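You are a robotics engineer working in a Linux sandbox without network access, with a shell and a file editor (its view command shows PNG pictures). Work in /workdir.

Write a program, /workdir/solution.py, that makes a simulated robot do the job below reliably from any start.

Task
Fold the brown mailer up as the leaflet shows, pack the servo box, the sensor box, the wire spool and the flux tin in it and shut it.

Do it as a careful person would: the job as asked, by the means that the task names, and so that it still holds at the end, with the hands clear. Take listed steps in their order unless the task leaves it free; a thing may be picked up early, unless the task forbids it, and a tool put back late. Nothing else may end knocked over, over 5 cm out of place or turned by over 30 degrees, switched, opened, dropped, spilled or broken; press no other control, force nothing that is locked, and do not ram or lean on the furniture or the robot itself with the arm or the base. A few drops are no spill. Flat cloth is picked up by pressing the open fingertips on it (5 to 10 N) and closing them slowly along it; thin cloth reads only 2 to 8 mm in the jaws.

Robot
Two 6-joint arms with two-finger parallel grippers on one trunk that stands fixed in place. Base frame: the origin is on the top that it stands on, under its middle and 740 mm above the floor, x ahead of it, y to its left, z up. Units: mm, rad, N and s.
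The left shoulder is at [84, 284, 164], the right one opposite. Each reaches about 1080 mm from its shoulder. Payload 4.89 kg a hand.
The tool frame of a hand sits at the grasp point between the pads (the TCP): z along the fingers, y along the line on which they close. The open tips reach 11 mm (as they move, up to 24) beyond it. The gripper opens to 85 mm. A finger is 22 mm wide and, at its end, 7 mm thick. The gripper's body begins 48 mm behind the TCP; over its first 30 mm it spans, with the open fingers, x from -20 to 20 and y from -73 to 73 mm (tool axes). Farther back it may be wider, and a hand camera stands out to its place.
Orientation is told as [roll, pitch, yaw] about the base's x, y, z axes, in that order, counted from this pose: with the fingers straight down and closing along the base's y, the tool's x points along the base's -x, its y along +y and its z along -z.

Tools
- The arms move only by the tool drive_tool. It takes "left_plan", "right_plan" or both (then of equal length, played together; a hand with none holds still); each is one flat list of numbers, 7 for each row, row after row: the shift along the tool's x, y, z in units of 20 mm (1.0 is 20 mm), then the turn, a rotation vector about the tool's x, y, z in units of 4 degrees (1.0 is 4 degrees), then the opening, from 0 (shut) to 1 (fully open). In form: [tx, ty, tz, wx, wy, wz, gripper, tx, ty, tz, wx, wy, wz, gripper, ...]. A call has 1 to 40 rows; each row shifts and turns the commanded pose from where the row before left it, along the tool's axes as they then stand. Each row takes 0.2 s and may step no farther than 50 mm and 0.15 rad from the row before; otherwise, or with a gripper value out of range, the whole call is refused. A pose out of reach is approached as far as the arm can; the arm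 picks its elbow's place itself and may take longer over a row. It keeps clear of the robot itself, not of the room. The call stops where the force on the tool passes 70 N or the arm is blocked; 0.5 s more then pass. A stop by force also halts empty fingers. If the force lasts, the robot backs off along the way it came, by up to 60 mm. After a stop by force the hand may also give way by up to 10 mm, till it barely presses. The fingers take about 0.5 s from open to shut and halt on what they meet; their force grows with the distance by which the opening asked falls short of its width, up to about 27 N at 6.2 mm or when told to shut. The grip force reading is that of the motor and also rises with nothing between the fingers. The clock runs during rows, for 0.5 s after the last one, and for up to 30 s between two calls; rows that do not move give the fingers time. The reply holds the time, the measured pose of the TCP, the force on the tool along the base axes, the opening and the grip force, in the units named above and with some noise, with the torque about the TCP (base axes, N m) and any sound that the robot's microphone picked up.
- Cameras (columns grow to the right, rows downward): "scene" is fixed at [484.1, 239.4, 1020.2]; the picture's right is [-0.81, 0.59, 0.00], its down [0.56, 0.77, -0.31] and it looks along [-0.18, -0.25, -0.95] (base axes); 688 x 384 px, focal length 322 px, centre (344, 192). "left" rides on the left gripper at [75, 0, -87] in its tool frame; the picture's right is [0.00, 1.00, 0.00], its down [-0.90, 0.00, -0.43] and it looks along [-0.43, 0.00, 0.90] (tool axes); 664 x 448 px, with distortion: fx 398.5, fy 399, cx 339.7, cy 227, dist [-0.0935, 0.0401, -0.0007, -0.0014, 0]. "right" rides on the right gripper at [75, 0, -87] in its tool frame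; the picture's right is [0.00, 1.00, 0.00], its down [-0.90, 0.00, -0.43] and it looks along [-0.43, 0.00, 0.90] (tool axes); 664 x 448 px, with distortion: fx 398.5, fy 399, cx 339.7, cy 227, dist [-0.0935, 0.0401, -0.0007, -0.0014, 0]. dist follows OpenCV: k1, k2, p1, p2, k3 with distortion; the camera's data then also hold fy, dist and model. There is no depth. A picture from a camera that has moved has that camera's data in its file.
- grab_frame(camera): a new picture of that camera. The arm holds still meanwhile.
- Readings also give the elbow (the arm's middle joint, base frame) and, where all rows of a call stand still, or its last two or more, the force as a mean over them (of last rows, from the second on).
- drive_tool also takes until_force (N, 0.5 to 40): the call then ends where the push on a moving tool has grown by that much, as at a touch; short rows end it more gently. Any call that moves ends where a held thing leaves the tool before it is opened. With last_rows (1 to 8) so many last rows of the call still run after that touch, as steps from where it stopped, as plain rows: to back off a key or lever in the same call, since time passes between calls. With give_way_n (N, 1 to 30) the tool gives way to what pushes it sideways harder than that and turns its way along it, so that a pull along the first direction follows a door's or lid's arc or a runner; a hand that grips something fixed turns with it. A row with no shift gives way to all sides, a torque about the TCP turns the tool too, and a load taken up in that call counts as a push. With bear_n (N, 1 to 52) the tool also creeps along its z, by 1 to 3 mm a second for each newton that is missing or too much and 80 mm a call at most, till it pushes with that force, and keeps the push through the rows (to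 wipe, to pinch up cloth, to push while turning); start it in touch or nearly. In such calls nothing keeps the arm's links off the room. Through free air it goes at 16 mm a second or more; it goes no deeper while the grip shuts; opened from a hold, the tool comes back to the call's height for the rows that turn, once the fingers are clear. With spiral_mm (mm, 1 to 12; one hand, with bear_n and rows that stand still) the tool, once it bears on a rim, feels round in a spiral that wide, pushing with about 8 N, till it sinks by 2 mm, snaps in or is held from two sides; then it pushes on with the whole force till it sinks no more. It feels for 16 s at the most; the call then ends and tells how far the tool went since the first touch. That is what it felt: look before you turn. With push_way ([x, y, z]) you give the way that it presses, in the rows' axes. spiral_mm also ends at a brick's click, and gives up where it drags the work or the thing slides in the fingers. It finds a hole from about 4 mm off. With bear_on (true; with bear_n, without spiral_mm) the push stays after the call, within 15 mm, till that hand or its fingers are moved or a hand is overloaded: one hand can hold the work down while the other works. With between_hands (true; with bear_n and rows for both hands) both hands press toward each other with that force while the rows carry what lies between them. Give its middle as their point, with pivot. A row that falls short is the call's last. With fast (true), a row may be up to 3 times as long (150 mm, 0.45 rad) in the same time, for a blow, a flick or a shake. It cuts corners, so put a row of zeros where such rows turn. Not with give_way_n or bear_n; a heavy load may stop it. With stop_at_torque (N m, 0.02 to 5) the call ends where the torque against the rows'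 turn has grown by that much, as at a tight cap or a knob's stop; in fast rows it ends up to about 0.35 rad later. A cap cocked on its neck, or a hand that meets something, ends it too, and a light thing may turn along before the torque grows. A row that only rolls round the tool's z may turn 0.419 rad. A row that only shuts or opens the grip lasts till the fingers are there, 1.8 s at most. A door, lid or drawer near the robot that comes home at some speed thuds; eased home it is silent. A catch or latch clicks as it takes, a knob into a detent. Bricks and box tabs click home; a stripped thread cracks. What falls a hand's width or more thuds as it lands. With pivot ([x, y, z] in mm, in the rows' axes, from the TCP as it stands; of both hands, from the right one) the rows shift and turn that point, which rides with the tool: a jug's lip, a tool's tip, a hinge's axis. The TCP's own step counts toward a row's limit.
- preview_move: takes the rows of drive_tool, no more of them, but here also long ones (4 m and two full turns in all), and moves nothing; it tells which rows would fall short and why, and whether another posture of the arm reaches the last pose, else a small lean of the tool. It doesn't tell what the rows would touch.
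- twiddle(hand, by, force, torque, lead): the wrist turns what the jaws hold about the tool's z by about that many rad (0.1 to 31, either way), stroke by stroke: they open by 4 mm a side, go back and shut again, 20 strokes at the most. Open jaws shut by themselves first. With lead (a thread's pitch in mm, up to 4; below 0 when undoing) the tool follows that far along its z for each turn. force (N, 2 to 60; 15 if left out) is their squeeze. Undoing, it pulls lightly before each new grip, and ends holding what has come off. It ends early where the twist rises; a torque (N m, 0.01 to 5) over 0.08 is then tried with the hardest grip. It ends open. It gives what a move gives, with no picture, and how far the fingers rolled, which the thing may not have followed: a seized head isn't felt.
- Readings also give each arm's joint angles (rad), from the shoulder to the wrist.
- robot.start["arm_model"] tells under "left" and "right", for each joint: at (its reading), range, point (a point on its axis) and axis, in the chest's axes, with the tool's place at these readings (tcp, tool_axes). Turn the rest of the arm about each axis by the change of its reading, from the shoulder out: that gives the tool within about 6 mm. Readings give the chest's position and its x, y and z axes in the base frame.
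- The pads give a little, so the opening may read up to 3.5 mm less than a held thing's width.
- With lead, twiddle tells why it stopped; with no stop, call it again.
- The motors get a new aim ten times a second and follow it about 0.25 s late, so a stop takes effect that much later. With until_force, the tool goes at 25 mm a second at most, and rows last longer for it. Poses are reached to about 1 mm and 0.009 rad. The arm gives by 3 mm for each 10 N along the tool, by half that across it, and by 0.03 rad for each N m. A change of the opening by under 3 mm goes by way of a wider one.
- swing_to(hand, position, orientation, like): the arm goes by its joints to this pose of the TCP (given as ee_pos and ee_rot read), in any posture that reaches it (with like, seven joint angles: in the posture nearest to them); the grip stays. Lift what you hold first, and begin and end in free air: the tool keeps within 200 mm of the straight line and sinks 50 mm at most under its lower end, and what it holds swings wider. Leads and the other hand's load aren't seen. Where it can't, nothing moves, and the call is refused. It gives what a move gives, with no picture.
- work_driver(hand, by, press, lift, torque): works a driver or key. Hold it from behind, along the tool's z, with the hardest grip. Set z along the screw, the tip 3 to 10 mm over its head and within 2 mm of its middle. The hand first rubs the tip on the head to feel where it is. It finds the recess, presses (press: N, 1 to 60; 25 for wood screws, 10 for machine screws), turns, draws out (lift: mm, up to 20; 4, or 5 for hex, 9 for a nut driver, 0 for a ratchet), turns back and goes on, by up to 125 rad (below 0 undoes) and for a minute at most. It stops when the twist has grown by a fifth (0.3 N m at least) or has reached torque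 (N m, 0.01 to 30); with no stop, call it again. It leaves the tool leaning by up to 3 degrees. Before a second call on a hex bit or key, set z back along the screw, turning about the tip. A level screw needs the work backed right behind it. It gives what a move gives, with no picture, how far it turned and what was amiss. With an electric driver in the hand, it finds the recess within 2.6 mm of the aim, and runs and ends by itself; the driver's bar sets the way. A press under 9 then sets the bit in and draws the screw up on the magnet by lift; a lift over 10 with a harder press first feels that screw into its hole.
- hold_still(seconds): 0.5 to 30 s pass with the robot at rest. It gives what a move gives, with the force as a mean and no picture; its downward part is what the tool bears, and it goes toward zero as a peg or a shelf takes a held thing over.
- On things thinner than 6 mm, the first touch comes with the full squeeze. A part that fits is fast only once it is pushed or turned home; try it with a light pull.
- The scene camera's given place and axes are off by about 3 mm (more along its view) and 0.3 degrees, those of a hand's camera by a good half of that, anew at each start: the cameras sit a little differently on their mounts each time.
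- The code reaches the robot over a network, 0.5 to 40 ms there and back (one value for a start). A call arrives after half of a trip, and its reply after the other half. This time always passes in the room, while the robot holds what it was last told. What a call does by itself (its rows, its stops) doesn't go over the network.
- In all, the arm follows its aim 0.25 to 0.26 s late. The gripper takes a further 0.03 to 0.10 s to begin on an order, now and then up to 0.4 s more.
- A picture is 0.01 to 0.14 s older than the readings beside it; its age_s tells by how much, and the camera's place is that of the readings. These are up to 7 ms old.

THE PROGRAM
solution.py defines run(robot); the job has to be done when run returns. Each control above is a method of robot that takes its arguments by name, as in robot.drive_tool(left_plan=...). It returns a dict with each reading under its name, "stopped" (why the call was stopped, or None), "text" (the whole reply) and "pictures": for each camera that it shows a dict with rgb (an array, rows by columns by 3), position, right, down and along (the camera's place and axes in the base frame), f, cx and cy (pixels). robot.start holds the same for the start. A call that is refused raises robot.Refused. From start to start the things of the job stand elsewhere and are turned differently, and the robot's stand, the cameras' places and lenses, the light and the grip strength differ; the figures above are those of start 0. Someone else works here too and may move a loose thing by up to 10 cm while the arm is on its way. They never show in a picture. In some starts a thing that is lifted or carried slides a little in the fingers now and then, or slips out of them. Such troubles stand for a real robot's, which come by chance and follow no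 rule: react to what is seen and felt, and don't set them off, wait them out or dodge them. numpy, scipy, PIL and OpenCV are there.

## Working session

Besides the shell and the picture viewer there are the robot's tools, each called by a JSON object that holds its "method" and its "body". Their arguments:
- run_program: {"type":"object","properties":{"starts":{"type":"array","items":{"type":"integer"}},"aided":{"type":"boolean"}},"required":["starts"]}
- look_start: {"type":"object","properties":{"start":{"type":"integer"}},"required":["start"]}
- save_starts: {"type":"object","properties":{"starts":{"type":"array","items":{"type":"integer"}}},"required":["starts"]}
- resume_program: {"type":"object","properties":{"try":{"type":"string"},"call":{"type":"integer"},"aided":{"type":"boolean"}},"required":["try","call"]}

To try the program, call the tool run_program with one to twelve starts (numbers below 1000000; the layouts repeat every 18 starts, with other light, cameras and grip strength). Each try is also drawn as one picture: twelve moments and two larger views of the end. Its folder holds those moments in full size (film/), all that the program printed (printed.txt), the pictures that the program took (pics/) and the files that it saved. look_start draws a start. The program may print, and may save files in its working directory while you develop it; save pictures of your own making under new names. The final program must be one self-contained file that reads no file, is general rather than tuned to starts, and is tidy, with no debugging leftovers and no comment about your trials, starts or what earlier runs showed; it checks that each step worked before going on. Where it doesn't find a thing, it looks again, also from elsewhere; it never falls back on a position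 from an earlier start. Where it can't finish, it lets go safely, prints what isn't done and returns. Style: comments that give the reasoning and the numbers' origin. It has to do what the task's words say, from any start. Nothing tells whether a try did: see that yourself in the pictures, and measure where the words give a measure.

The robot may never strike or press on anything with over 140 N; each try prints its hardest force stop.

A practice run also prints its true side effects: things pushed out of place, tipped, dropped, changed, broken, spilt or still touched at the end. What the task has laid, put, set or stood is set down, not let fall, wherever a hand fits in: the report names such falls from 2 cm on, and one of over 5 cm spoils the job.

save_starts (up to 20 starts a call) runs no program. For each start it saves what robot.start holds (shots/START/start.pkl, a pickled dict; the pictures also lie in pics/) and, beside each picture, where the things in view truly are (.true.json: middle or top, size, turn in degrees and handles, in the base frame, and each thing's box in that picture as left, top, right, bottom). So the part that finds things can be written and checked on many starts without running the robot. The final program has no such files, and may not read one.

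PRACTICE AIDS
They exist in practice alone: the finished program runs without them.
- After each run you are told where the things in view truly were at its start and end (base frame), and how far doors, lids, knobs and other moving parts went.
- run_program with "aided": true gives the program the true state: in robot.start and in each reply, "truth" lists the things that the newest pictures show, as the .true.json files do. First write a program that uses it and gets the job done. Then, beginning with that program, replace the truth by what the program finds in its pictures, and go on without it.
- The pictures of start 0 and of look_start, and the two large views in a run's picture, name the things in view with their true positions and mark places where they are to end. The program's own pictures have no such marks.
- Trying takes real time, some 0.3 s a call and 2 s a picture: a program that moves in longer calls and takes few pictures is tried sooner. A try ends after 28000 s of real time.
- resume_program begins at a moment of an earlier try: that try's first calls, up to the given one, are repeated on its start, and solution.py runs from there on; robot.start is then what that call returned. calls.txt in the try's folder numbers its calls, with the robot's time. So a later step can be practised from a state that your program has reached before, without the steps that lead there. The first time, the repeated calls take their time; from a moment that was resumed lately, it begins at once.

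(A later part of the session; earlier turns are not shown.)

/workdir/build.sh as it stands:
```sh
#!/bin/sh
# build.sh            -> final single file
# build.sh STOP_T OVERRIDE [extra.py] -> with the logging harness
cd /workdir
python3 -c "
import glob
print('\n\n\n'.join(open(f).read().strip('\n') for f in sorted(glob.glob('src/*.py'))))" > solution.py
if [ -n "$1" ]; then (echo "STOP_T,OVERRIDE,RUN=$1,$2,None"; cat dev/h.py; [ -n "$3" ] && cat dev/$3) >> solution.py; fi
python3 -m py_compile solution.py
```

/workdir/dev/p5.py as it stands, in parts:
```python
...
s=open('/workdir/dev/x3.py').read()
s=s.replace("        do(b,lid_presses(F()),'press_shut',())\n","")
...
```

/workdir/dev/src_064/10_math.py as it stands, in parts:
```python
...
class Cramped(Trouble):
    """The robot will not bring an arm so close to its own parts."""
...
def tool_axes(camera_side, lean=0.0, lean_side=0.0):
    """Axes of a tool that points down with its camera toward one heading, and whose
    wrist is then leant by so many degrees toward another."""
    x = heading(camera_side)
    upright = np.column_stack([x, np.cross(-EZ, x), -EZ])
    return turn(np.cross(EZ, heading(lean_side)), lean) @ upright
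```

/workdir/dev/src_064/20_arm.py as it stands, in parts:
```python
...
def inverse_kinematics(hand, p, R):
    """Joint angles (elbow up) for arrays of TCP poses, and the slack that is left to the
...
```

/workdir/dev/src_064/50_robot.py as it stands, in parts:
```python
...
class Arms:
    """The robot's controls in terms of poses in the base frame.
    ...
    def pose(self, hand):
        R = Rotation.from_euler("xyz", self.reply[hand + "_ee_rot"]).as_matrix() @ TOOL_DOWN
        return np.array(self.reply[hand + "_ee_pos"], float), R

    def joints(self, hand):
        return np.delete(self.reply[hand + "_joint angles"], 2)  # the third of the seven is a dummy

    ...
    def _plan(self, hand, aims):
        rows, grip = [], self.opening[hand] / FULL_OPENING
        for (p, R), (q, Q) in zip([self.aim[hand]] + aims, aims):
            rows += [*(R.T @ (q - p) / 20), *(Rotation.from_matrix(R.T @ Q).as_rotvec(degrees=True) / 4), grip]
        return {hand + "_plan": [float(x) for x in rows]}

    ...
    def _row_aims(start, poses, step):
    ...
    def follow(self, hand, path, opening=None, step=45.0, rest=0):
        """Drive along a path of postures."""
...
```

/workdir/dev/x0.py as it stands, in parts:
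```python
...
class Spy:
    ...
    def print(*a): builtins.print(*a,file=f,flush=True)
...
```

```bash
cd /workdir && cp dev/solution_064.py solution.py; for s in 0 2 5 7; do echo == $s; grep "(" runs/065_start$s/log.txt | grep -v "room\|judge\|look err" | cut -c1-260; done; tail -12 runs/065_start2/rows.txt | cut -c1-330; tail -5 runs/065_start2/calls.txt | cut -c1-600; cat src/20_arm.py
```

```text
== 0
[38 t83] (SEEN 38 left flux tin [200.0, 331.0, 17.0] 0 (np.float64(0.931043666601181), array([199.8, 331.4,   0. ]), 8.0) )
[40 t85] (SEEN 40 left flux tin [200.0, 331.0, 17.0] 0 (np.float64(0.9123233497142792), array([199.7, 331.5,   0. ]), 8.0) )
[42 t87] (SEEN 42 left flux tin [200.0, 331.0, 17.0] 0 (np.float64(0.9405984103679657), array([200.2, 331.8,   0. ]), 8.0) )
[53 t110] (FLIPPED wire spool 150 )
[55 t114] (SEEN 55 right wire spool [301.0, 243.0, 17.0] 180 (np.float64(0.4369184494018554), array([302., 243.,   0.]), 8.0) )
[57 t116] (SEEN 57 right wire spool [301.0, 243.0, 17.0] 180 (np.float64(0.38323044776916504), array([301.4, 243.2,   0. ]), 8.0) )
[59 t121] (SEEN 59 right wire spool [301.0, 243.0, 17.0] 180 (np.float64(0.48655767440795905), array([301.2, 242.9,   0. ]), 8.0) )
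[75 t147] (SEEN 75 left sensor box [290.0, 352.0, 17.0] 0 (np.float64(0.8077456712722778), array([289.3, 352. ,   7.8]), 8.0) )
[77 t149] (SEEN 77 left sensor box [290.0, 352.0, 17.0] 0 (np.float64(0.7252293348312377), array([289.2, 352.6, 187.8]), 8.0) )
[79 t156] (SEEN 79 right sensor box [290.0, 352.0, 17.0] 0 (np.float64(0.893322654813528), array([290. , 351.5,   7.8]), 8.0) )
[89 t181] (FLIPPED servo box 90 )
[91 t185] (SEEN 91 right servo box [208.0, 223.0, 26.0] 90 (np.float64(0.43151063919067384), array([200.5, 225.6,  72. ]), 8.0) )
[93 t187] (SEEN 93 right servo box [208.0, 223.0, 26.0] 90 (np.float64(0.465728497505188), array([200.5, 225.8,  70.8]), 8.0) )
[95 t190] (SEEN 95 right servo box [208.0, 223.0, 26.0] 90 (np.float64(0.4588611364364624), array([193.1, 211.5,  10.5]), 8.0) )
== 2
[32 t85] (ERR Cramped('the left arm fell short') )
[33 t89] (ERR Cramped('the left arm fell short') )
[34 t91] (ERR Cramped('the left arm fell short') )
[36 t95] (ERR Trouble('the left arm was stopped: stopped in row 1 (left hand): the arm was blocked (forearm on something outside); the commanded pose is now the measured one') )
== 5
[38 t80] (SEEN 38 right flux tin [238.0, 428.0, 17.0] 0 (np.float64(0.903108684718609), array([239.6, 427.2,   0. ]), 8.0) )
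[40 t82] (SEEN 40 right flux tin [238.0, 428.0, 17.0] 0 (np.float64(0.8702571958303452), array([239.6, 427.1,   0. ]), 8.0) )
[42 t85] (SEEN 42 right flux tin [238.0, 428.0, 17.0] 0 (np.float64(0.9180061891674995), array([239.5, 426.2,   0. ]), 8.0) )
[53 t108] (FLIPPED wire spool 150 )
[55 t113] (SEEN 55 left wire spool [303.0, 313.0, 17.0] 180 (np.float64(0.43025970458984375), array([303.3, 313.7,   0. ]), 8.0) )
[57 t114] (SEEN 57 left wire spool [303.0, 313.0, 17.0] 180 (np.float64(0.38172063827514646), array([303.4, 313.1,   0. ]), 8.0) )
[59 t116] (SEEN 59 right wire spool [303.0, 313.0, 17.0] 180 (np.float64(0.4314929485321045), array([302.5, 310.5,   0. ]), 8.0) )
[69 t142] (FLIPPED sensor box 180 )
[72 t152] (SEEN 72 right sensor box [348.0, 147.0, 9.0] 0 (np.float64(0.9341970473527909), array([348. , 146.5,  50.7]), 0.0) )
[74 t153] (SEEN 74 right sensor box [348.0, 147.0, 9.0] 0 (np.float64(0.8968244016170501), array([348.6, 146.7,  50.7]), 0.0) )
[76 t157] (SEEN 76 right sensor box [348.0, 147.0, 9.0] 0 (np.float64(0.8625130230793729), array([349.5, 145.9,  51.3]), 0.0) )
[87 t181] (FLIPPED servo box 90 )
[89 t187] (SEEN 89 left servo box [226.0, 333.0, 26.0] 90 (np.float64(0.3974645256996155), array([226.9, 326. , 190.2]), 8.0) )
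[91 t189] (SEEN 91 left servo box [226.0, 333.0, 26.0] 90 (np.float64(0.4249506533145905), array([227.4, 326.5,  10.2]), 8.0) )
[93 t191] (SEEN 93 left servo box [226.0, 333.0, 26.0] 90 (np.float64(0.3742163300514222), array([224. , 326.5, 189. ]), 8.0) )
== 7
[32 t80] (FLIPPED flux tin 150 )
[34 t84] (SEEN 34 right flux tin [45.0, 193.0, 17.0] 180 (0.0, None, None) )
[37 t95] (SEEN 37 right flux tin [45.0, 193.0, 17.0] 180 (0.0, None, None) )
[39 t98] (SEEN 39 right flux tin [45.0, 193.0, 17.0] 180 (0.0, None, None) )
[49 t125] (FLIPPED wire spool 150 )
[51 t133] (SEEN 51 right wire spool [104.0, 191.0, 17.0] 180 (np.float64(0.4301362514495849), array([104.2, 191.1,   0. ]), 8.0) )
[53 t138] (SEEN 53 right wire spool [104.0, 191.0, 17.0] 180 (np.float64(0.36792187690734857), array([103.8, 192. ,   0. ]), 8.0) )
[55 t140] (SEEN 55 right wire spool [104.0, 191.0, 17.0] 180 (np.float64(0.4038935661315918), array([104.5, 192.1,   0. ]), 8.0) )
[55 t140] (ERR AttributeError("'NoneType' object has no attribute 'grip'") )
[65 t164] (FLIPPED servo box 90 )
[67 t167] (SEEN 67 right servo box [170.0, 226.0, 26.0] 90 (np.float64(0.4024831533432007), array([161.6, 227.1,  90. ]), 8.0) )
[69 t169] (SEEN 69 right servo box [170.0, 226.0, 26.0] 90 (np.float64(0.3470422625541687), array([172.9, 227.5,  88.8]), 8.0) )
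[71 t172] (SEEN 71 right servo box [170.0, 226.0, 26.0] 90 (np.float64(0.4365142822265625), array([161.4, 228.1,  88.8]), 8.0) )
 #30 l t82 [422.7 -38.2 149.8] F [-0.3 -0.1 -0.5] w38.9  H [0.3 0.2 0.7] [ 0.8 -0.6] 0   
 #31 l t84 [422.7 -38.2 149.8] F [-0.   0.1  0. ] w69.8  H [-0.3  0.  -0.6] [ 0.8 -0.6] 0   ['heard: thud']
 #32 l t85 [421.6 -37.9 198.1] F [ 0.3  0.2 -1.1] w69.4  H [ 0.9 -0.8  0.4] [ 0.8 -0.6] 0   
[32 t85] (ERR Cramped('the left arm fell short') )
 #33 l t89 [421.5 -37.9 197.9] F [-0.1 -1.1  0.5] w57.6  H [-0.5 -0.1  0.2] [ 0.8 -0.6] 0   
[33 t89] (ERR Cramped('the left arm fell short') )
 #34 l t91 [422.3 -37.3 198.8] F [-0.9 -0.  -0.7] w70.8  H [-0.4  0.6  0.4] [ 0.8 -0.6] 0   
[34 t91] (ERR Cramped('the left arm fell short') )
 #35 l t94 [544.6  -0.2 182. ] F [ 334.7  394.  -141.6] w59.7  H [0.2 0.6 0.3] [ 0.8 -0.6] 0  stopped in row 3 (left hand): the force on the tool passed its limit at 533 N (the readings are from after the 
 #36 l t95 [560.9  54.2 290.3] F [ 172.4 -148.4 -111.8] w70.1  H [-0.7 -0.   0.6] [ 0.8 -0.6] 0  stopped in row 1 (left hand): the arm was blocked (forearm on something outside); the commanded pose is now th 
[36 t95] (ERR Trouble('the left arm was stopped: stopped in row 1 (left hand): the arm was blocked (forearm on something outside); the commanded pose is now the measured one') )
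[36 t95] END cpu 11 real 56 10025 2
32 85.2 s drive_tool
33 89.0 s drive_tool
34 90.9 s drive_tool
35 93.7 s drive_tool
36 94.9 s drive_tool

# ---------------------------------------------------------------------------- the arms
# Link lengths and joint ranges are those of robot.start["arm_model"]. The left arm is
# the right one's mirror image, so the formulas are written for the right one.
ARM_BASE = np.array([60.0, -420.0, 164.0])
UPPER_ARM, FOREARM, SIDE_STEP, WRIST_STEP, WRIST_TO_TCP = 425.0, 392.0, 134.0, 100.0, 242.0
JOINT_RANGE = np.array([[-2.967, 2.967], [-1.658, 1.954], [0.035, 2.862],
                        [-1.151, 4.764], [-2.967, 2.967], [-3.054, 3.054]])
MIRROR = {"right": np.ones(3), "left": np.array([1.0, -1.0, 1.0])}
FULL_OPENING, FOOT_RADIUS = 85.0, 75.0


def _arm_plane(q1):
    zero = np.zeros_like(q1)
    return (np.stack([np.cos(q1), np.sin(q1), zero], -1),
            np.stack([-np.sin(q1), np.cos(q1), zero], -1))


def _dot(a, b):
    return np.einsum("...i,...i", a, b)


def inverse_kinematics(hand, p, R):
    """Joint angles (elbow up) for arrays of TCP poses, and the slack that is left to the
    nearest joint stop or stretched posture (rad; below 0 if the pose is out of reach)."""
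    m = MIRROR[hand]
    x, z = R[..., 0] * m, R[..., 2] * m
    w = p * m - WRIST_TO_TCP * z - ARM_BASE
    radius = np.hypot(w[..., 0], w[..., 1])
    q1 = np.arctan2(w[..., 1], w[..., 0]) - np.arcsin(SIDE_STEP / np.maximum(radius, 140))
    out, side = _arm_plane(q1)
    q5 = np.arccos(np.clip(_dot(z, side), -1, 1))
    pitch = np.arctan2(-_dot(z, out), -z[..., 2])
    step = out * np.cos(pitch)[..., None] - EZ * np.sin(pitch)[..., None]
    q6 = np.arctan2(_dot(x, np.cross(step, z)), -_dot(x, step))
    a, b = _dot(w - WRIST_STEP * step, out), (w - WRIST_STEP * step)[..., 2]
    cos3 = (a * a + b * b - UPPER_ARM ** 2 - FOREARM ** 2) / (2 * UPPER_ARM * FOREARM)
    q3 = np.arccos(np.clip(cos3, -1, 1))
    q2 = np.arctan2(a, b) - np.arctan2(FOREARM * np.sin(q3), UPPER_ARM + FOREARM * np.cos(q3))
    q = np.stack([q1, q2, q3, q2 + q3 - pitch, q5, q6], -1)
    return q, np.minimum(joint_slack(q), (radius - 175) / 100)


def joint_slack(q):
    stops = np.minimum(q - JOINT_RANGE[:, 0], JOINT_RANGE[:, 1] - q).min(-1) - 0.09  # the robot keeps 5 degrees off them
    # With a straight elbow or wrist, or the wrist over the shoulder, small tool steps need fast joints.
    _, q2, q3, q4, q5, _ = np.moveaxis(q, -1, 0)
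    outward = UPPER_ARM * np.sin(q2) + FOREARM * np.sin(q2 + q3) + WRIST_STEP * np.cos(q2 + q3 - q4)
    return np.minimum.reduce([stops, q3 - 0.4, 1.2 - np.abs(q5 - np.pi / 2), (outward - 50) / 100])


# The links are wrapped in balls: (link, place along it from 0 to 1, radius). Those at the joints
# are as big as preview_move shows the robot to count them.
LINK_BALLS = ([("foot", t, 72) for t in (0.15, 0.55, 1)] + [("shoulder", 0.5, 72), ("shoulder", 1.05, 82)]
              + [("upper", t, 52) for t in np.linspace(0.15, 0.85, 6)]
              + [("elbow", -0.03, 80), ("elbow", 0.45, 60), ("elbow", 0.9, 60)]
              + [("fore", t, 42) for t in np.linspace(0.15, 0.87, 7)]
              + [("wrist1", -0.02, 64), ("wrist1", 0.45, 45), ("wrist1", 1, 45)]
              + [("wrist2", t, 45) for t in (-0.25, 0.4, 1)]
              + [("flange", t, 44) for t in (-0.15, 0.5)])
LINK_RADII = np.array([r for _, _, r in LINK_BALLS], float)
LINK_NAMES = np.array([name for name, _, _ in LINK_BALLS])
LINK_ENDS = {"foot": (0, 1), "shoulder": (1, 2), "upper": (2, 3), "elbow": (3, 4), "fore": (4, 5),
             "wrist1": (5, 6), "wrist2": (6, 7), "flange": (7, 8)}
LINK_WEIGHTS = np.array([(1 - t) * np.eye(9)[LINK_ENDS[name][0]] + t * np.eye(9)[LINK_ENDS[name][1]]
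                         for name, t, _ in LINK_BALLS])
LOW_LINKS = np.isin(LINK_NAMES, ("foot", "shoulder", "upper"))
FIXED_LINKS = LINK_NAMES == "foot"
WRIST_LINKS = np.isin(LINK_NAMES, ("wrist1", "wrist2", "flange"))


def forward_kinematics(hand, q):
    """TCP position, tool axes and the centres of the link balls for arrays of joint angles."""
    q2, q3, q4, q5, q6 = (q[..., i, None] for i in range(1, 6))
    out, side = _arm_plane(q[..., 0])
    pitch = q2 + q3 - q4
    step = out * np.cos(pitch) - EZ * np.sin(pitch)
    z = side * np.cos(q5) - (out * np.sin(pitch) + EZ * np.cos(pitch)) * np.sin(q5)
    x = np.cross(step, z) * np.sin(q6) - step * np.cos(q6)
    base = ARM_BASE + 0 * out
    shoulder = base + 138 * side
    upper_end = shoulder + UPPER_ARM * (out * np.sin(q2) + EZ * np.cos(q2))
    elbow = upper_end - 131 * side
    wrist1 = elbow + FOREARM * (out * np.sin(q2 + q3) + EZ * np.cos(q2 + q3))
    wrist2 = wrist1 + 127 * side
    wrist3 = wrist2 + WRIST_STEP * step
    balls = LINK_WEIGHTS @ np.stack([base * [1, 1, 0], base, shoulder, upper_end, elbow, wrist1, wrist2, wrist3,
                                     wrist3 + 100 * z], -2)
    m = MIRROR[hand]
    x, z, p = x * m, z * m, (wrist3 + WRIST_TO_TCP * z) * m
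    return p, np.stack([x, np.cross(z, x), z], -1), balls * m


def tip_reach(opening):
    """How far the fingertips stand beyond the TCP: they swing on links 57 mm long, from
    11 mm when open to 24 mm when shut."""
    return 10.9 + (np.sqrt(57.15 ** 2 - (opening / 2 - 4.9) ** 2) - 43.04) * 0.942


PAD_BALLS = 12  # the first balls of the gripper are its pads, which are meant to touch things


@functools.lru_cache(64)
def gripper_balls(opening):
    """Centres (tool axes) and radii of balls that wrap the gripper and its camera."""
    y, e = opening / 2, tip_reach(opening)
    swing = 0.8 * (1 - opening / FULL_OPENING)
    knuckle = np.array([0, 30.6 + 31.5 * np.cos(swing), -84 + 28 * np.sin(swing), 14])
    heel = np.array([0, y + 24, e - 58, 13])
    finger = [(x, y + dy, e - back, r) for dy, back, r in ((3, 4.5, 4.5), (7, 15, 7), (7, 30, 8))
              for x in (r - 11, 11 - r)]
    finger += [(0, y + 15, e - 47, 13.5), heel, (heel + knuckle) / 2, knuckle]
    finger += [(x, (y + 21) / 2, (e - 122) / 2, 12) for x in (-8, 8)] + [(0, 22, -84, 20)]
    balls = [(x, s * across, z, r) for x, across, z, r in finger for s in (-1, 1)]
    balls += [(0, 0, -68, 18), (0, 0, -120, 41), (0, 0, -160, 42), (-40, 0, -92, 21), (-40, 0, -112, 21),
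              (80, 0, -92, 23), (52, 0, -112, 15)]
    balls = np.array(balls, float)
    return balls[:, :3], balls[:, 3]


@functools.lru_cache(64)
def rough_gripper_balls(opening):
    """A few bigger balls, for first siftings."""
    y = opening / 2
    balls = np.array([(0, s * across, z, r) for s in (-1, 1) for across, z, r in ((y + 5, -8, 13), (y / 2 + 32, -58, 20))]
                     + [(0, 0, -115, 43), (0, 0, -160, 42), (-38, 0, -102, 23), (80, 0, -92, 23)], float)
    return balls[:, :3], balls[:, 3]


def place_gripper(p, R, opening, rough=False):
    centres, radii = (rough_gripper_balls if rough else gripper_balls)(opening)
    return p[..., None, :] + centres @ np.swapaxes(R, -1, -2), radii


def ball_gap(a, ra, b, rb):
    """Least gap between two sets of balls (their leading dimensions broadcast)."""
    # One product gives all the squared distances: (a, a.a, 1) times (-2b, 1, b.b).
    left, right = np.ones(a.shape[:-1] + (5,), np.float32), np.ones(b.shape[:-2] + (5, b.shape[-2]), np.float32)
    left[..., :3], left[..., 3] = a, _dot(a, a)
    right[..., :3, :], right[..., 4, :] = -2 * np.swapaxes(b, -1, -2), _dot(b, b)
    gaps = (left.reshape(-1, 5) @ right).reshape(a.shape[:-1] + rb.shape) if b.ndim == 2 else left @ right
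    gaps = np.sqrt(np.abs(gaps, out=gaps), out=gaps).reshape(gaps.shape[:-2] + (len(ra) * len(rb),))
    gaps -= (ra[:, None] + rb).astype(np.float32).ravel()
    return gaps.min(-1).astype(float)
```

View /workdir/runs/065_start2/film.png

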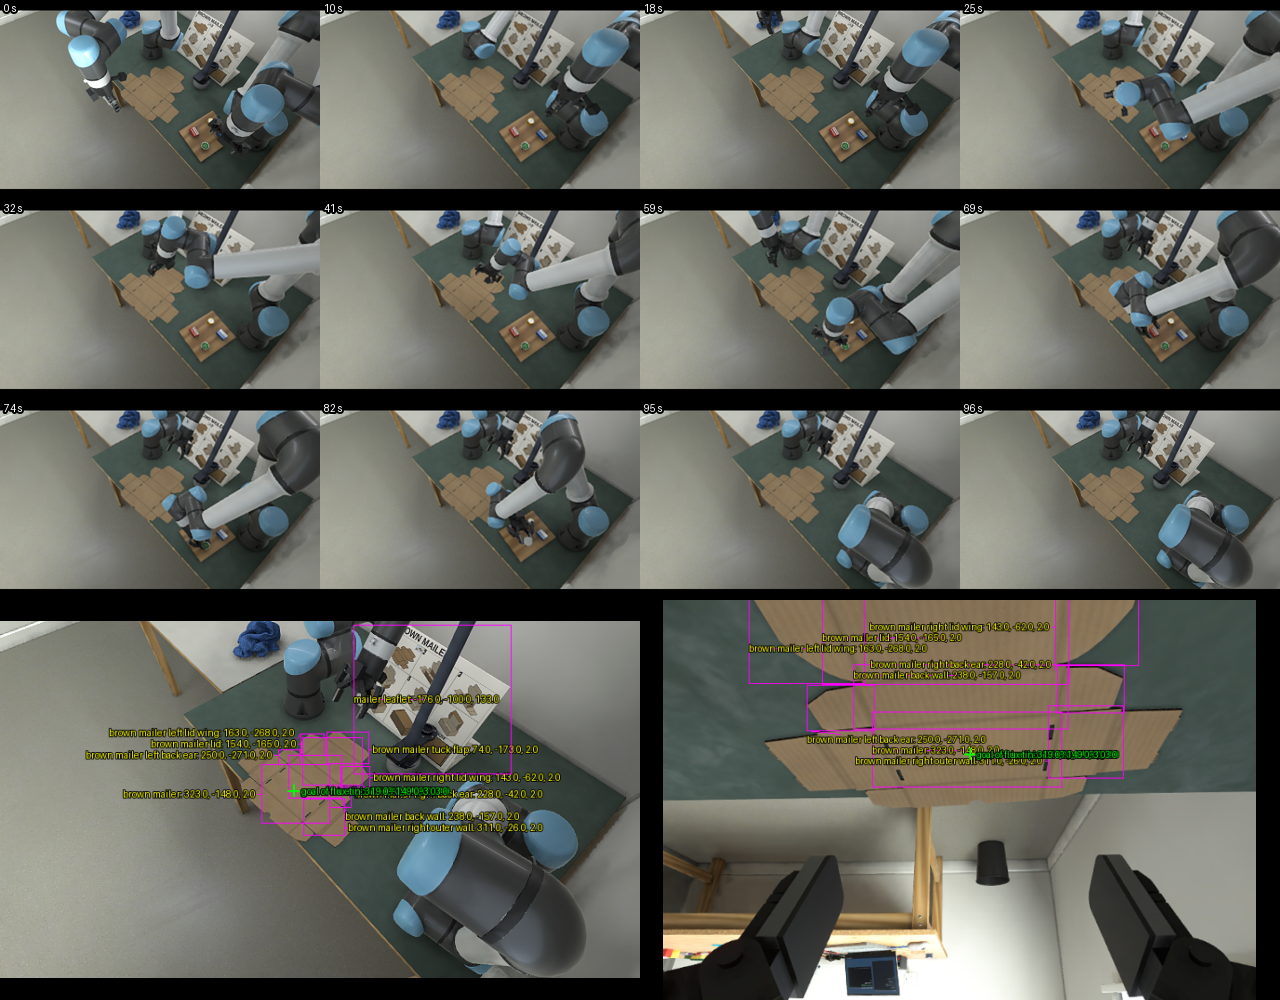

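```bash
cd /workdir && cat src/40_plan.py
```

```text
# ---------------------------------------------------------------------------- keeping clear
# Gaps to be kept (mm). The robot stops an arm short of its own parts, so these need more
# room than the contact alone would.
ROOM_GAP, CARD_GAP, SELF_GAP, HANDS_GAP = 15.0, 3.0, 18.0, 14.0
LEAFLET_GAP = 32.0  # for hands in travel: its upper corners are known to about 15 mm only
CEILING = 930.0  # the arms stay below the scene camera where it hangs over the table

# The camera mast between the arms: a foot and a bracket (balls), and a pole that leans backward.
MAST_FOOT = np.array([(0, 0, 20, 54), (0, 0, 60, 40), (-60, 0, 95, 32), (-20, 0, 95, 32), (25, 0, 95, 32)], float)
POLE_START, POLE_WAY, POLE_RADIUS = np.array([-12.0, 0, 110]), unit([-0.245, 0, 1]), 22.0
# The part of an arm that cannot make way for the other one.
SHOULDER = np.array([(*ARM_BASE[:2], 40, FOOT_RADIUS), (*ARM_BASE, 95)])
POLE_DEPTH = 7.0  # the robot counts the pole as deeper toward the back than it looks


def mast_gap(centres, radii):
    offset = centres - POLE_START
    offset = offset - np.maximum(offset @ POLE_WAY, 0)[..., None] * POLE_WAY
    pole = length(offset - offset[..., :1].clip(-POLE_DEPTH, 0) * EX) - POLE_RADIUS - radii
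    return np.minimum(pole.min(-1), ball_gap(centres, radii, MAST_FOOT[:, :3], MAST_FOOT[:, 3]))


def shoulder_block(points):
    """From 0 to 1: how far some points stand in the circle that a shoulder sweeps (216 mm wide of its axis,
    100 mm above the table). An arm cannot turn past them."""
    high = points[points[:, 2] > 85]
    nearest = np.hypot(high[:, 0] - ARM_BASE[0], np.abs(high[:, 1]) + ARM_BASE[1]).min(initial=np.inf)
    return np.clip((240 - nearest) / 15, 0, 1)


class Room:
    """The table top, the walls, and the things that stand on the table, all as slabs."""

    def __init__(self, table, walls, things, turns):
        self.table, self.walls, self.things = table, walls, things
        self.caution = 0.0  # added to the gaps to the robot's own parts, which the robot itself watches too
        self.turn_range = {hand: self._turn_range(hand, turns[hand]) for hand in HANDS}

    def _turn_range(self, hand, now):
        """How far an arm can turn either way from its present angle till its shoulder meets something. It cannot get beyond."""
        angles, shoulder = np.arange(-3, 3.1, 0.03), LINK_NAMES == "shoulder"
        links = forward_kinematics(hand, np.outer(angles, np.eye(6)[0]))[2]
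        blocked = slab_gap(self.things, links[:, shoulder], LINK_RADII[shoulder]) < ROOM_GAP / 2
        now = angles[np.argmin(np.abs(angles - now) + 10 * blocked)]
        return angles[blocked & (angles < now)].max(initial=-np.inf), angles[blocked & (angles > now)].min(initial=np.inf)

    def on_table(self, points):
        """How far points lie inside the table's edges."""
        return (self.table.offsets - ((points - self.table.origin) @ self.table.axes[:, :2]) @ self.table.normals.T).min(-1)

    def card_slack(self, points):
        """By how much arrays of the mailer's rim points keep more than the due gap to what stands about.
        Flat card passes under the feet of the mast and the arms."""
        radii = np.full(points.shape[-2], ROOM_GAP * 0.8)
        slack = slab_gap(self.walls + self.things, points, radii)
        raised = points.reshape(-1, len(radii), 3)[0, :, 2] > 2 * CARD
        if not raised.any():
            return slack
        points, radii = points[..., raised, :], radii[raised]
        feet = np.hypot(points[..., 0] - ARM_BASE[0], np.abs(points[..., 1]) + ARM_BASE[1]) - FOOT_RADIUS - radii
        return np.minimum.reduce([slack, feet.min(-1), mast_gap(points, radii)])

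    def arm_slack(self, hand, q, opening, rough=False):
        """By how much arrays of postures keep more than the due gaps to the room and to the
        arm's own links (mm); also their balls, those of the gripper first."""
        p, R, links = forward_kinematics(hand, q)
        grip, grip_radii = place_gripper(p, R, opening, rough)
        balls, radii = np.concatenate([grip, links], -2), np.r_[grip_radii, LINK_RADII]
        none = np.zeros(len(grip_radii), bool)
        moving, low, far = ~np.r_[none, FIXED_LINKS], np.r_[none, LOW_LINKS], np.r_[~none, WRIST_LINKS]
        moving_balls, moving_radii, self_gap = balls[..., moving, :], radii[moving], SELF_GAP + self.caution
        overturned = np.abs(q[..., 0] - q[..., 0].clip(*self.turn_range[hand]))
        slack = np.minimum.reduce([
            slab_gap(self.walls, moving_balls, moving_radii) - ROOM_GAP,
            slab_gap(self.things, moving_balls, moving_radii) - ROOM_GAP / 2,
            (moving_balls[..., 2] - moving_radii)[..., 4 if rough else PAD_BALLS:].min(-1) - CARD_GAP,
            mast_gap(moving_balls, moving_radii) - ROOM_GAP - self.caution,
            ball_gap(moving_balls, moving_radii, SHOULDER[:, :3] * MIRROR[OTHER[hand]], SHOULDER[:, 3]) - self_gap,
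            ball_gap(balls[..., far, :], radii[far], balls[..., low, :], radii[low]) - self_gap,
            CEILING - (moving_balls[..., 2] + moving_radii).max(-1),
            np.where(overturned > 0, -200 * overturned, np.inf),
            100 * joint_slack(q)])
        return slack, balls, radii

    def pose_slack(self, hand, p, R, opening, rough=False):
        q, reach = inverse_kinematics(hand, p, R)
        slack, balls, radii = self.arm_slack(hand, q, opening, rough)
        return np.minimum(slack, 100 * reach), q, balls, radii


# Roughly how far (mm) the outermost part moves when each joint turns by 1 rad.
JOINT_SWEEP = np.array([700.0, 750, 550, 300, 260, 110])


def joint_line(a, b, spacing):
    steps = int(np.ceil(length((b - a) * JOINT_SWEEP) / spacing)) + 1
    return a + np.linspace(0, 1, steps + 1)[:, None] * (b - a)


def any_postures(rng, count, low, high):
    """Random postures of any stretch, with the hand more or less downward and the first and last joints between two postures'."""
    q = rng.uniform([low[0], -1.3, 0.5, -1.0, 0.7, low[5]], [high[0], 0.9, 2.7, 1.0, 2.45, high[5]], (count, 6))
    q[:, 3] += q[:, 1] + q[:, 2]
    return q[joint_slack(q) > 0]


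class Route:
    """The search for a chain of straight lines in joint space from start to goal, along which slack_of stays positive."""

    def __init__(self, hand, start, goal, slack_of):
        self.hand, self.ends, self.slack_of = hand, np.array([start, goal]), slack_of
        self.end_slack, self.rng = np.minimum(slack_of(self.ends) - 1, 0), np.random.default_rng(0)

    def free(self, q):
        """An end that is in a tight spot may be left or entered as long as it gets no tighter, and soon wider."""
        beyond = np.maximum(length((q[..., None, :] - self.ends) * JOINT_SWEEP) - 140, 0)
        return self.slack_of(q) >= (self.end_slack + beyond / 5).min(-1).clip(max=0)

    def clear(self, a, b):
        line = joint_line(a, b, 14)
        return self.free(line[::6]).all() and self.free(line).all()

    def near_postures(self, count, spread):
        """Random postures above and beside the straight way."""
        rng, (start, goal) = self.rng, self.ends
        p, R, _ = forward_kinematics(self.hand, start + rng.uniform(-0.3, 1.3, (count, 1)).clip(0, 1) * (goal - start))
        p = p + rng.normal(size=(count, 3)) * 60 * spread + EZ * rng.uniform(0, 200, (count, 1))
        R = Rotation.from_rotvec(rng.normal(size=(count, 3)) * 0.15 * spread).as_matrix() @ R
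        q, reach = inverse_kinematics(self.hand, p, R)
        return q[reach > 0]

    def by_stopovers(self):
        """A lazy road map: the shortest chain of stopovers is tried, and its blocked legs are struck out."""
        q = self.near_postures(120, 1.0)
        nodes, tried = np.vstack([self.ends, q[self.slack_of(q) > 5]]), set()
        cost = length((nodes[:, None] - nodes) * JOINT_SWEEP) + 60
        for _ in range(120):
            before = dijkstra(cost, indices=1, return_predecessors=True)[1]
            if before[0] < 0:
                break
            chain = [0]
            while chain[-1] != 1:
                chain.append(before[chain[-1]])
            for i, j in zip(chain, chain[1:]):
                if (i, j) not in tried and not self.clear(nodes[i], nodes[j]):
                    cost[i, j] = cost[j, i] = 0
                    break
                tried.add((i, j))
            else:
                return list(nodes[chain])
        return None

    def by_trees(self, trail):
        """A tree of paths grows from each end toward random postures, till the two can be joined. Out of
        a tight corner the way back is often the only one, so the first tree begins with the arm's trail."""
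        def nearest(tree, q):
            distances = length((q[:, None] - np.array([path[-1] for path in tree])) * JOINT_SWEEP)
            return [tree[i] for i in distances.argmin(1)], distances.min(1)

        trees = [[self.ends[0]]], [[self.ends[1]]]
        for q in reversed(trail):
            if self.clear(trees[0][-1][-1], q):
                trees[0].append(trees[0][-1] + [q])
        wider = np.array([0.7, 0, 0, 0, 0, 1.5])
        bounds = self.ends.min(0) - wider, self.ends.max(0) + wider
        for side in (0, 1) * 25:
            aims = np.vstack([self.near_postures(20, 2.0), any_postures(self.rng, 25, *bounds)])
            paths, distances = nearest(trees[side], aims)
            tips = np.array([path[-1] for path in paths])
            lines = tips[:, None] + np.arange(1, 21)[:, None] * ((aims - tips) * 14 / distances[:, None])[:, None]
            steps = np.cumprod(self.free(lines), axis=1).sum(1)
            grown = [path + [line[count - 2]] for path, line, count in zip(paths, lines, steps) if count > 3]
            trees[side].extend(grown)
            others, distances = nearest(trees[1 - side], np.array([path[-1] for path in grown]).reshape(-1, 6))
            for i in np.argsort(distances)[:8]:
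                if self.clear(grown[i][-1], others[i][-1]):
                    return self.straightened((grown[i] + others[i][::-1])[::1 - 2 * side])
        return None

    def straightened(self, path):
        if len(path) < 3:
            return path
        last = next((k for k in range(len(path) - 1, 1, -1) if self.clear(path[0], path[k])), 1)
        return path[:1] + self.straightened(path[last:])


def find_path(hand, start, goal, slack_of, trail, detours=True):
    route = Route(hand, start, goal, slack_of)
    if route.clear(start, goal):
        return [start, goal]
    return (route.by_stopovers() or route.by_trees(trail)) if detours else None
```

```bash
cd /workdir && echo "force stops by run:"; grep -o "passed its limit at [0-9]* N" runs/0[4-6]*/{log,printed}.txt 2>/dev/null | awk '{print $(NF-1), $1}' | sort -rn | head -8; echo "fell short:"; grep -c "fell short" runs/05[5-9]*/{log,printed}.txt runs/06*/{log,printed}.txt 2>/dev/null | grep -v ":0"; echo blocked; grep -c "was blocked" runs/05*/{log,printed}.txt runs/06*/{log,printed}.txt 2>/dev/null | grep -v ":0"
cat > dev/x33.py <<'E'
def RUN(robot):
    a=Arms(robot); h='left'; q=a.joints(h); p,R=a.pose(h)
    np.set_printoptions(precision=3)
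    print('q',q,'ik',*inverse_kinematics(h,p,R),'p',p,'z',R[:,2],'x',R[:,0])
    rng=np.random.default_rng(1)
    class Dry(Exception): pass
    def drive(hand,poses,opening=None,step=45.0,rest=0):
        aims=a._row_aims(a.aim[hand],poses,step)[:40]
        print(len(aims),robot.r.preview_move(**a._plan(hand,aims))['text'][:700].replace('\n',' '))
    a.drive=drive
    for xy,w in (((168,221),38),((282,203),50),((182,310),52)):
        for side in (-95,85):
            Q=tool_axes(side,-55,side); P=np.r_[xy,25]-120*Q[:,2]; g,r=inverse_kinematics(h,P,Q)
            print('goal',xy,side,g,r)
            if r>0: a.follow(h,[q,g])
E
./build.sh 4000 0 x33.py
```

```text
force stops by run:
82 runs/048_start47/log.txt:passed
73 runs/043_start5/log.txt:passed
70 runs/064_start114/printed.txt:passed
70 runs/063_start157/log.txt:passed
70 runs/063_start137/log.txt:passed
70 runs/063_start137/log.txt:passed
70 runs/063_start137/log.txt:passed
70 runs/063_start137/log.txt:passed
fell short:
runs/055_start82/log.txt:1
runs/055_start86/log.txt:1
runs/057_start100/log.txt:2
runs/057_start89/log.txt:2
runs/057_start92/log.txt:1
runs/057_start98/log.txt:1
runs/059_start122/printed.txt:1
runs/062_start121/log.txt:1
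runs/062_start139/log.txt:4
runs/063_start110/log.txt:4
runs/065_start2/log.txt:3
blocked
runs/065_start2/log.txt:1
```

{"method": "resume_program", "body": {"try": "065_start2", "call": 34}}

```text
start 2: the program ran to its end; ended at 91 s after 5 calls; force stops 0; side effects: flux tin was dropped, not set down; flux tin was let fall 14 cm into its place; picture: runs/066_start2/film.png
truly, at the start (base frame, mm): brown mailer middle [323.0, -148.0, 2.0], turned 96.0 degrees; servo box middle [182.0, 310.0, 17.0], turned -95.0 degrees; brown mailer inside top [319.0, -149.0, 3.0], turned 96.0 degrees; sensor box middle [282.0, 203.0, 17.0], turned -105.0 degrees; wire spool middle [168.0, 221.0, 17.0], turned -99.0 degrees; flux tin middle [296.0, 292.0, 17.0], turned -79.0 degrees; packing board middle [234.0, 256.0, 4.0], turned -99.0 degrees; brown mailer right front ear middle [395.0, -26.0, 2.0], turned to -0.0 degrees (shut 90.0, open 0.0); brown mailer front wall middle [408.0, -140.0, 2.0], turned to -0.0 degrees (shut 90.0, open 0.0); brown mailer left front ear middle [418.0, -254.0, 2.0], turned to -0.0 degrees (shut 90.0, open 0.0); brown mailer right outer wall middle [311.0, -26.0, 2.0], turned to -0.0 degrees (shut 90.0, open 0.0); brown mailer right wall top middle [308.0, 6.0, 2.0], turned to 0.0 degrees (shut 90.0, open 0.0); brown mailer right inner wall middle [305.0, 38.0, 2.0], turned to 0.0 degrees (shut 90.0, open 0.0); brown mailer left outer wall middle [335.0, -270.0, 2.0], turned to -0.0 degrees (shut 90.0, open 0.0); brown mailer left wall top middle [338.0, -302.0, 2.0], turned to 0.0 degrees (shut 90.0, open 0.0); brown mailer right back ear middle [228.0, -42.0, 2.0], turned to 0.0 degrees (shut 90.0, open 0.0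)
truly, at the end (base frame, mm): brown mailer middle [323.0, -148.0, 2.0], turned 96.0 degrees; servo box middle [182.0, 310.0, 17.0], turned -95.0 degrees; brown mailer inside top [319.0, -149.0, 3.0], turned 96.0 degrees; sensor box middle [282.0, 203.0, 17.0], turned -105.0 degrees; flux tin middle [322.0, 282.0, 17.0], turned -117.0 degrees; packing board middle [234.0, 256.0, 4.0], turned -99.0 degrees; brown mailer tuck flap middle [74.0, -173.0, 2.0], turned to -0.0 degrees (shut 90.0, open 0.0); brown mailer lid middle [154.0, -165.0, 2.0], turned to -0.0 degrees (shut 90.0, open 0.0); brown mailer right lid wing middle [143.0, -62.0, 2.0], turned to 0.0 degrees (shut 90.0, open 0.0); brown mailer left lid wing middle [163.0, -268.0, 2.0], turned to 0.0 degrees (shut 90.0, open 0.0); brown mailer back wall middle [238.0, -157.0, 2.0], turned to -0.0 degrees (shut 90.0, open 0.0); brown mailer right back ear middle [228.0, -42.0, 2.0], turned to 0.0 degrees (shut 90.0, open 0.0); brown mailer left back ear middle [250.0, -271.0, 2.0], turned to 0.0 degrees (shut 90.0, open 0.0); brown mailer right inner wall middle [305.0, 38.0, 2.0], turned to 0.0 degrees (shut 90.0, open 0.0); mailer leaflet middle [-176.0, -100.0, 133.0], turned 89.0 degrees; brown mailer right outer wall middle [311.0, -26.0, 2.0], turned to -0.0 degrees (shut 90.0, open 0.0)
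truly, parts that move: brown mailer right front ear turns from 90 (shut) to 0 (open) degrees: -0 at the start, -0 to -0 on the way, -0 at the end; brown mailer front wall turns from 90 (shut) to 0 (open) degrees: -0 at the start, -0 to -0 on the way, -0 at the end; brown mailer left front ear turns from 90 (shut) to 0 (open) degrees: -0 at the start, -0 to -0 on the way, -0 at the end; brown mailer right outer wall turns from 90 (shut) to 0 (open) degrees: -0 at the start, -0 to -0 on the way, -0 at the end; brown mailer right wall top turns from 90 (shut) to 0 (open) degrees: 0 at the start, 0 to 0 on the way, 0 at the end; brown mailer right inner wall turns from 90 (shut) to 0 (open) degrees: 0 at the start, 0 to 0 on the way, 0 at the end; brown mailer left outer wall turns from 90 (shut) to 0 (open) degrees: -0 at the start, -0 to -0 on the way, -0 at the end; brown mailer left wall top turns from 90 (shut) to 0 (open) degrees: 0 at the start, 0 to 0 on the way, 0 at the end
```

```bash
cd /workdir && cp dev/solution_064.py solution.py; cat runs/066_start2/log.txt; grep -h -B3 -A3 "arm fell short" runs/05[5-9]*/rows.txt runs/06[0-4]*/rows.txt | cut -c1-200 | head -70
```

```text
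[0 t91] q [ 0.817  0.501  2.058  0.253  2.738 -2.417] ik [ 0.817  0.5    2.059  0.252  2.74  -2.417] 0.030629609482756726 p [318.  275.  199.1] z [0.472 0.842 0.262] x [ 0.155  0.213 -0.965]
[0 t91] goal (168, 221) -95 [-1.572 -0.922  2.768  0.888  1.644 -0.051] -0.10050854539767017
[0 t91] goal (168, 221) 85 [ 1.135  0.301  1.992  1.403  1.992 -0.319] 0.7787939897882199
[0 t91] 28 left hand would fall short: row 1, 2, 3, 4, 5, 6, 7, 8, 9, 10, 11, 12, 13, 14, 15, 16, 17, 18, 19, 20, 21, 22, 23, 24, 25, 26, 27, 28 (row 1: the arm would meet the robot's body; short by 7.0 mm and 0.122 rad; no clear posture reaches the last pose from here; it does with the tool turned by [0.017, 0.157, 0.209] rad about the base axes)
[0 t91] goal (282, 203) -95 [-0.848 -0.331  2.62   1.434  1.063  0.4  ] 0.15227336643123643
[0 t91] 40 left hand would fall short: row 1, 2, 3, 4, 5, 6, 7, 8, 9, 10, 11, 12, 13, 14, 15, 16, 17, 18, 19, 20, 21, 22, 23, 24, 25, 26, 27, 28, 29, 30, 31, 32, 33, 34, 35, 36, 37, 38, 39, 40 (row 1: the arm would meet the robot's body; short by 19.0 mm and 0.122 rad; no clear posture reaches the last pose from here; it does with the tool turned by [-0.157, 0.14, -0.157] rad about the base axes)
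[0 t91] goal (282, 203) 85 [ 0.958  0.393  1.87   1.433  2.126 -0.45 ] 0.6443948525726222
[0 t91] 31 left hand would fall short: row 1, 2, 3, 4, 5, 6, 7, 8, 9, 10, 11, 12, 13, 14, 15, 16, 17, 18, 19, 20, 21, 22, 23, 24, 25, 26, 27, 28, 29, 30, 31 (row 1: the arm would meet the robot's body; short by 2.0 mm and 0.07 rad; another posture of the arm reaches the last pose)
[0 t91] goal (182, 310) -95 [-1.498 -0.421  2.642  1.261  1.583 -0.008] 0.12983180119901302
[0 t91] 40 left hand would fall short: row 1, 2, 3, 4, 5, 6, 7, 8, 9, 10, 11, 12, 13, 14, 15, 16, 17, 18, 19, 20, 21, 22, 23, 24, 25, 26, 27, 28, 29, 30, 31, 32, 33, 34, 35, 36, 37, 38, 39, 40 (row 1: the arm would meet the robot's body; short by 21.0 mm and 0.122 rad; no clear posture reaches the last pose from here; it does with the tool turned by [0.035, 0.297, -0.436] rad about the base axes)
[0 t91] goal (182, 310) 85 [ 1.01   0.123  2.236  1.509  2.088 -0.409] 0.5359250212871872
[0 t91] 29 left hand would fall short: row 1, 2, 3, 4, 5, 6, 7, 8, 9, 10, 11, 12, 13, 14, 15, 16, 17, 18, 19, 20, 21, 22, 23, 24, 25, 26, 27, 28, 29 (row 1: the arm would meet the robot's body; short by 7.0 mm and 0.105 rad; another posture of the arm reaches the last pose)
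[0 t91] END cpu 1 real 3 10310 2
 #325 l t711 [89.6 26.1 45.9] F [-0.   0.3  0.1] w24.0 be+=85 H [ 0.3 -0.1  0.3] [-4.1  6.4] -4   
 #326 l t713 [90.9 20.  60.3] F [0.  0.6 0.7] w24.0  H [ 0.4 -0.2  0.2] [-4.1  6.4] -4   
 #327 l t714 [ 90.2  -8.6 115.2] F [ 0.6 -0.3  0.2] w24.0 front=87 H [ 0.3 -0.4  0.3] [-4.1  6.4] -4   
[327 t714] (the left arm fell short)
 #328 r t716 [ -71.5 -124.2  296.9] F [-0.  -0.9  0.2] w0.0  H [-0.  -0.1 -0.5] [-4.1  6.4] -4   
[329 t716]       judge [329] right match 0.98 stray 0.00 sig [1.1 1.  0.5] [0.0, 0.0, 0.0, 1.6] 0.2s
 #330 r t720 [-46.9 -71.7 330.1] F [-0. -0.  0.] w0.0  H [-0.6 -0.2  0.5] [1.2 1.8] -0   
--
 #394 r t872 [-34.  -56.2  50.8] F [0.  0.2 0.3] w2.7 front=89 H [-0.  -0.5  0.7] [1.3 0.8] -0   
 #395 r t880 [-216.1  -21.7   51.3] F [ 0.7 -0.6  1.4] w2.7  H [0.2 0.1 0.8] [-179.9  -78.3] -115   
 #396 r t884 [-285.  -168.4   50.9] F [0.3 0.6 5.6] w2.7  H [0.  0.1 0.1] [-239.1 -216.3] -104   
[396 t884] (the right arm fell short)
 #397 r t885 [-34.  -56.5  50.9] F [-0.1 -0.   0.1] w25.8 front=87 H [-0.  -0.3  0.1] [2.  0.1] 0   
 #398 r t887 [-37.5 -56.1  65.4] F [0.  0.3 0.3] w25.8  H [ 0.2  0.5 -0.5] [2.  0.1] 0   
 #399 r t888 [-58.8 -57.4 148.1] F [ 0.2 -0.1 -0.4] w25.8  H [-0.9  0.4 -0.5] [2.  0.1] 0   
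--
 #204 r t450 [ 38.1 -55.9  66.2] F [-0.3 -0.   0.1] w25.7  H [-0.7  1.2 -0.1] [-23.5 -42.9] 52   
 #205 r t451 [ 36.1 -56.4 150.7] F [-0.4 -0.6 -1. ] w25.7  H [-0.6 -1.1 -0.1] [-23.5 -42.9] 52   
 #206 r t455 [ -47.  -166.9  134.4] F [-0.2 -0.4 -0. ] w25.7  H [ 0.   0.6 -0.2] [-23.5 -42.9] 52   
[206 t455] (the right arm fell short)
 #207 l t458 [112.9  -0.2 300. ] F [-0.5  0.4  0. ] w0.3  H [0.9 0.1 0.2] [-23.5 -42.9] 52   
[209 t458]       judge [208] left match 0.98 stray 0.00 sig [1.4 1.2 0.4] [] 1.0s
[209 t458]     look err [ 0.5  0.6 -0. ]  
--
[238 t518]   slide right clamp [ -34.1 -205.4  -16.3] [189.9 -93.4 328.7] 11
 #239 l t522 [372.8 158.  348.1] F [-0.4  0.1  0. ] w0.1  H [ 0.8 -0.9 -0.6] [-0.4 -1.8] 0   
 #240 r t524 [ -1.3 -89.   51.7] F [-0.6  0.6 -0.2] w2.7 front=89 H [-0.1  1.6 -0.7] [ 20. -25.] 15 1  
[240 t524] (the right arm fell short)
 #241 r t525 [-35.7 -57.6  51.7] F [ 0.   0.1 -0.2] w26.0 front=86 H [-0.4 -0.3  0.1] [ 1.5 -1.2] 0   
 #242 r t526 [-38.7 -57.2  65.7] F [ 0.  -0.1  0. ] w26.0  H [-0.5  0.3  0.6] [ 1.5 -1.2] 0   
 #243 r t528 [-60.1 -57.6 148. ] F [ 0.5  0.  -0.9] w26.0  H [-0.2 -0.8  0.9] [ 1.5 -1.2] 0   
--
 #380 r t804 [-182.3  364.9   99.4] F [-0.3  0.2  0.4] w51.0  H [0.7 0.4 0.2] [-0.4 -1.2] 0   
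 #381 r t806 [-246.1  250.8  103.8] F [ 0.2 -0.6 -0. ] w51.0  H [ 0.1  0.1 -0.7] [-0.4 -1.2] 0   
 #382 r t807 [-268.9  242.7   75.3] F [ 0.4 -0.1 -0.3] w51.0  H [ 0.1 -0.3 -0.3] [-0.4 -1.2] 0   
[382 t807] (the right arm fell short)
 #383 r t808 [-269.2  242.4   75.4] F [ 0.1 -0.3  0.1] w51.0  H [ 0.8  0.3 -0.3] [-0.4 -1.2] 0   
[383 t808] (the right arm fell short)
 #384 r t815 [ 225.5 -398.1  431.2] F [-0.3 -0.  -1.2] w51.0  H [0.3 0.3 0.1] [-0.4 -1.2] 0   
 #385 l t818 [-66.1 395.3 325.7] F [ 0.  -1.5  0.2] w0.0  H [-0.6  1.3 -0.1] [-0.4 -1.2] 0   
 #386 l t820 [-88.5 372.5 563.1] F [-0.6  0.2 -0.6] w0.0  H [0.3 0.4 0.2] [-0.4 -1.2] 0   
--
[504 t1028] tuck the lid in
 #505 l t1031 [ -1.3 118.3 232.3] F [ 0.1 -0.2 -0.6] w46.0  H [-1.7  1.7 33.6] [0.  1.7] 0   
 #506 l t1039 [-12.7 -24.  124.7] F [ 1.1 -0.4  1.9] w46.0 lid=3 tuck=114 H [-6.   2.5 29.4] [0.  1.7] 0   
[506 t1039] (the left arm fell short)
 #507 r t1040 [-106.4   -0.2   72.4] F [-0.2  0.1  0.5] w63.5 tuck=113 H [0.1 0.7 1. ] [4.1 2.2] 0  stopped in row 5 (right hand): the held thing left the tool; the commanded pose is now the measured 
 #508 r t1041 [-106.6   -0.2   81.6] F [ 0.5 -0.4  0.1] w63.5  H [-0.4 -0.9  1.2] [4.1 2.2] 0   
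 #509 r t1043 [-150.8    0.4  159.8] F [-0.   0.3  0.6] w63.5  H [ 0.7 -0.2  1. ] [4.1 2.2] 0   
--
 #217 r t472 [-26.5 -56.5  53. ] F [ 0.  -0.3 -0. ] w26.0  H [-0.1 -0.7 -0.6] [-0.4  1.4] 0   
 #218 r t473 [-26.5 -56.5  53. ] F [-0.3  0.  -0.1] w2.9 front=90 H [-0.3 -0.5 -0.1] [ 0.2 -0.5] 0   
 #219 r t476 [-107.   -33.5   52.8] F [-0.  -0.2  0.2] w2.9 back=74 H [0.3 0.  0.1] [-49.9  -8.5] -42   
[219 t476] (the right arm fell short)
 #220 r t477 [-28.  -56.4  52.8] F [ 0.1 -0.1 -0.1] w26.2 front=88 H [-0.6  0.9 -0.2] [-2.2  0.3] 0   
 #221 r t478 [-28.3 -56.6  66.9] F [-0.9 -0.6  0.4] w26.2  H [ 0.9 -0.3 -0.4] [-2.2  0.3] 0   
 #222 r t480 [-27.7 -57.1 151.8] F [-1.2 -0.  -0.3] w26.2  H [ 0.2 -0.2  0.1] [-2.2  0.3] 0   
--
[313 t686]     look err [-0.6 -1.1  0.3] o+=49(+0) 
[313 t686]   slide right clamp [-234.9  -16.5   95.3] [ 269.1 -156.5  305.3] 25
 #314 r t691 [-305.2  -66.1   51.9] F [-0.2 -1.  -0.4] w9.5  H [-0.7  0.9  0.3] [-215.4  -76.4] -7   
[314 t691] (the right arm fell short)
 #315 r t693 [-88.5   0.7  51.9] F [ 0.2 -0.3 -0.1] w36.3 t-=92 H [-0.2 -0.3  0.1] [1.8 2.4] 0   
 #316 r t694 [-88.6   0.7  67. ] F [0.6 0.3 0. ] w36.3  H [0.6 0.2 0.1] [1.8 2.4] 0   
 #317 r t695 [-88.8  -0.5 152.3] F [-0.6 -0.  -0.5] w36.3  H [0.8 0.3 0.4] [1.8 2.4] 0   
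--
[183 t407]   slide right clamp [ -62.8 -177.1   -5.3] [ 245.2 -121.1  309.7] 13
 #184 l t411 [278.2 232.5 349.8] F [-0.   0.4  0. ] w0.0  H [-1.3  0.1  4.7] [-1.2 -0. ] 0   
 #185 r t413 [  17.8 -108.7   50.9] F [0.2 0.  0.2] w3.0  H [ 0.9 -0.  -0.4] [ 52.9 -52.2] 0   
[185 t413] (the right arm fell short)
```

```bash
cd /workdir && (cat dev/x32.py; cat <<'E'
_old_drive=Arms.drive; _stuck=[False]
def _drive(a,hand,poses,opening=None,step=45.0,rest=0,**o):
    aims=a._row_aims(a.aim[hand],poses,step)[:40]
    if aims:
        t=time.time(); text=a.robot.r.preview_move(**a._plan(hand,aims))['text'].replace('\n',' ')
        print('(PV',len(aims),'%.1fs'%(time.time()-t),np.round(100*a.joints(hand)),text[:420],')')
    if _stuck[0]: raise Cramped('previews only')
    try: return _old_drive(a,hand,poses,opening,step,rest,**o)
    except Cramped: _stuck[0]=True; raise
Arms.drive=_drive
E
) > dev/x34.py; ./build.sh 4000 0 x34.py
python3 - <<'E'
from PIL import Image
import glob
fs=['065_start7/pics/034_right','065_start7/pics/037_right','065_start7/pics/039_right','065_start7/pics/055_right','065_start7/pics/067_right','065_start7/pics/071_right','065_start0/pics/091_right','065_start5/pics/089_left','065_start5/pics/093_left']
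S=Image.new('RGB',(664*3,448*3))
for i,f in enumerate(fs): S.paste(Image.open('/workdir/runs/'+f+'.png'),(664*(i%3),448*(i//3)))
S.save('/tmp/s.png')
E
```

```text
Traceback (most recent call last):
  File "<stdin>", line 5, in <module>
FileNotFoundError: [Errno 2] No such file or directory: '/workdir/runs/065_start7/pics/034_right.png'
```

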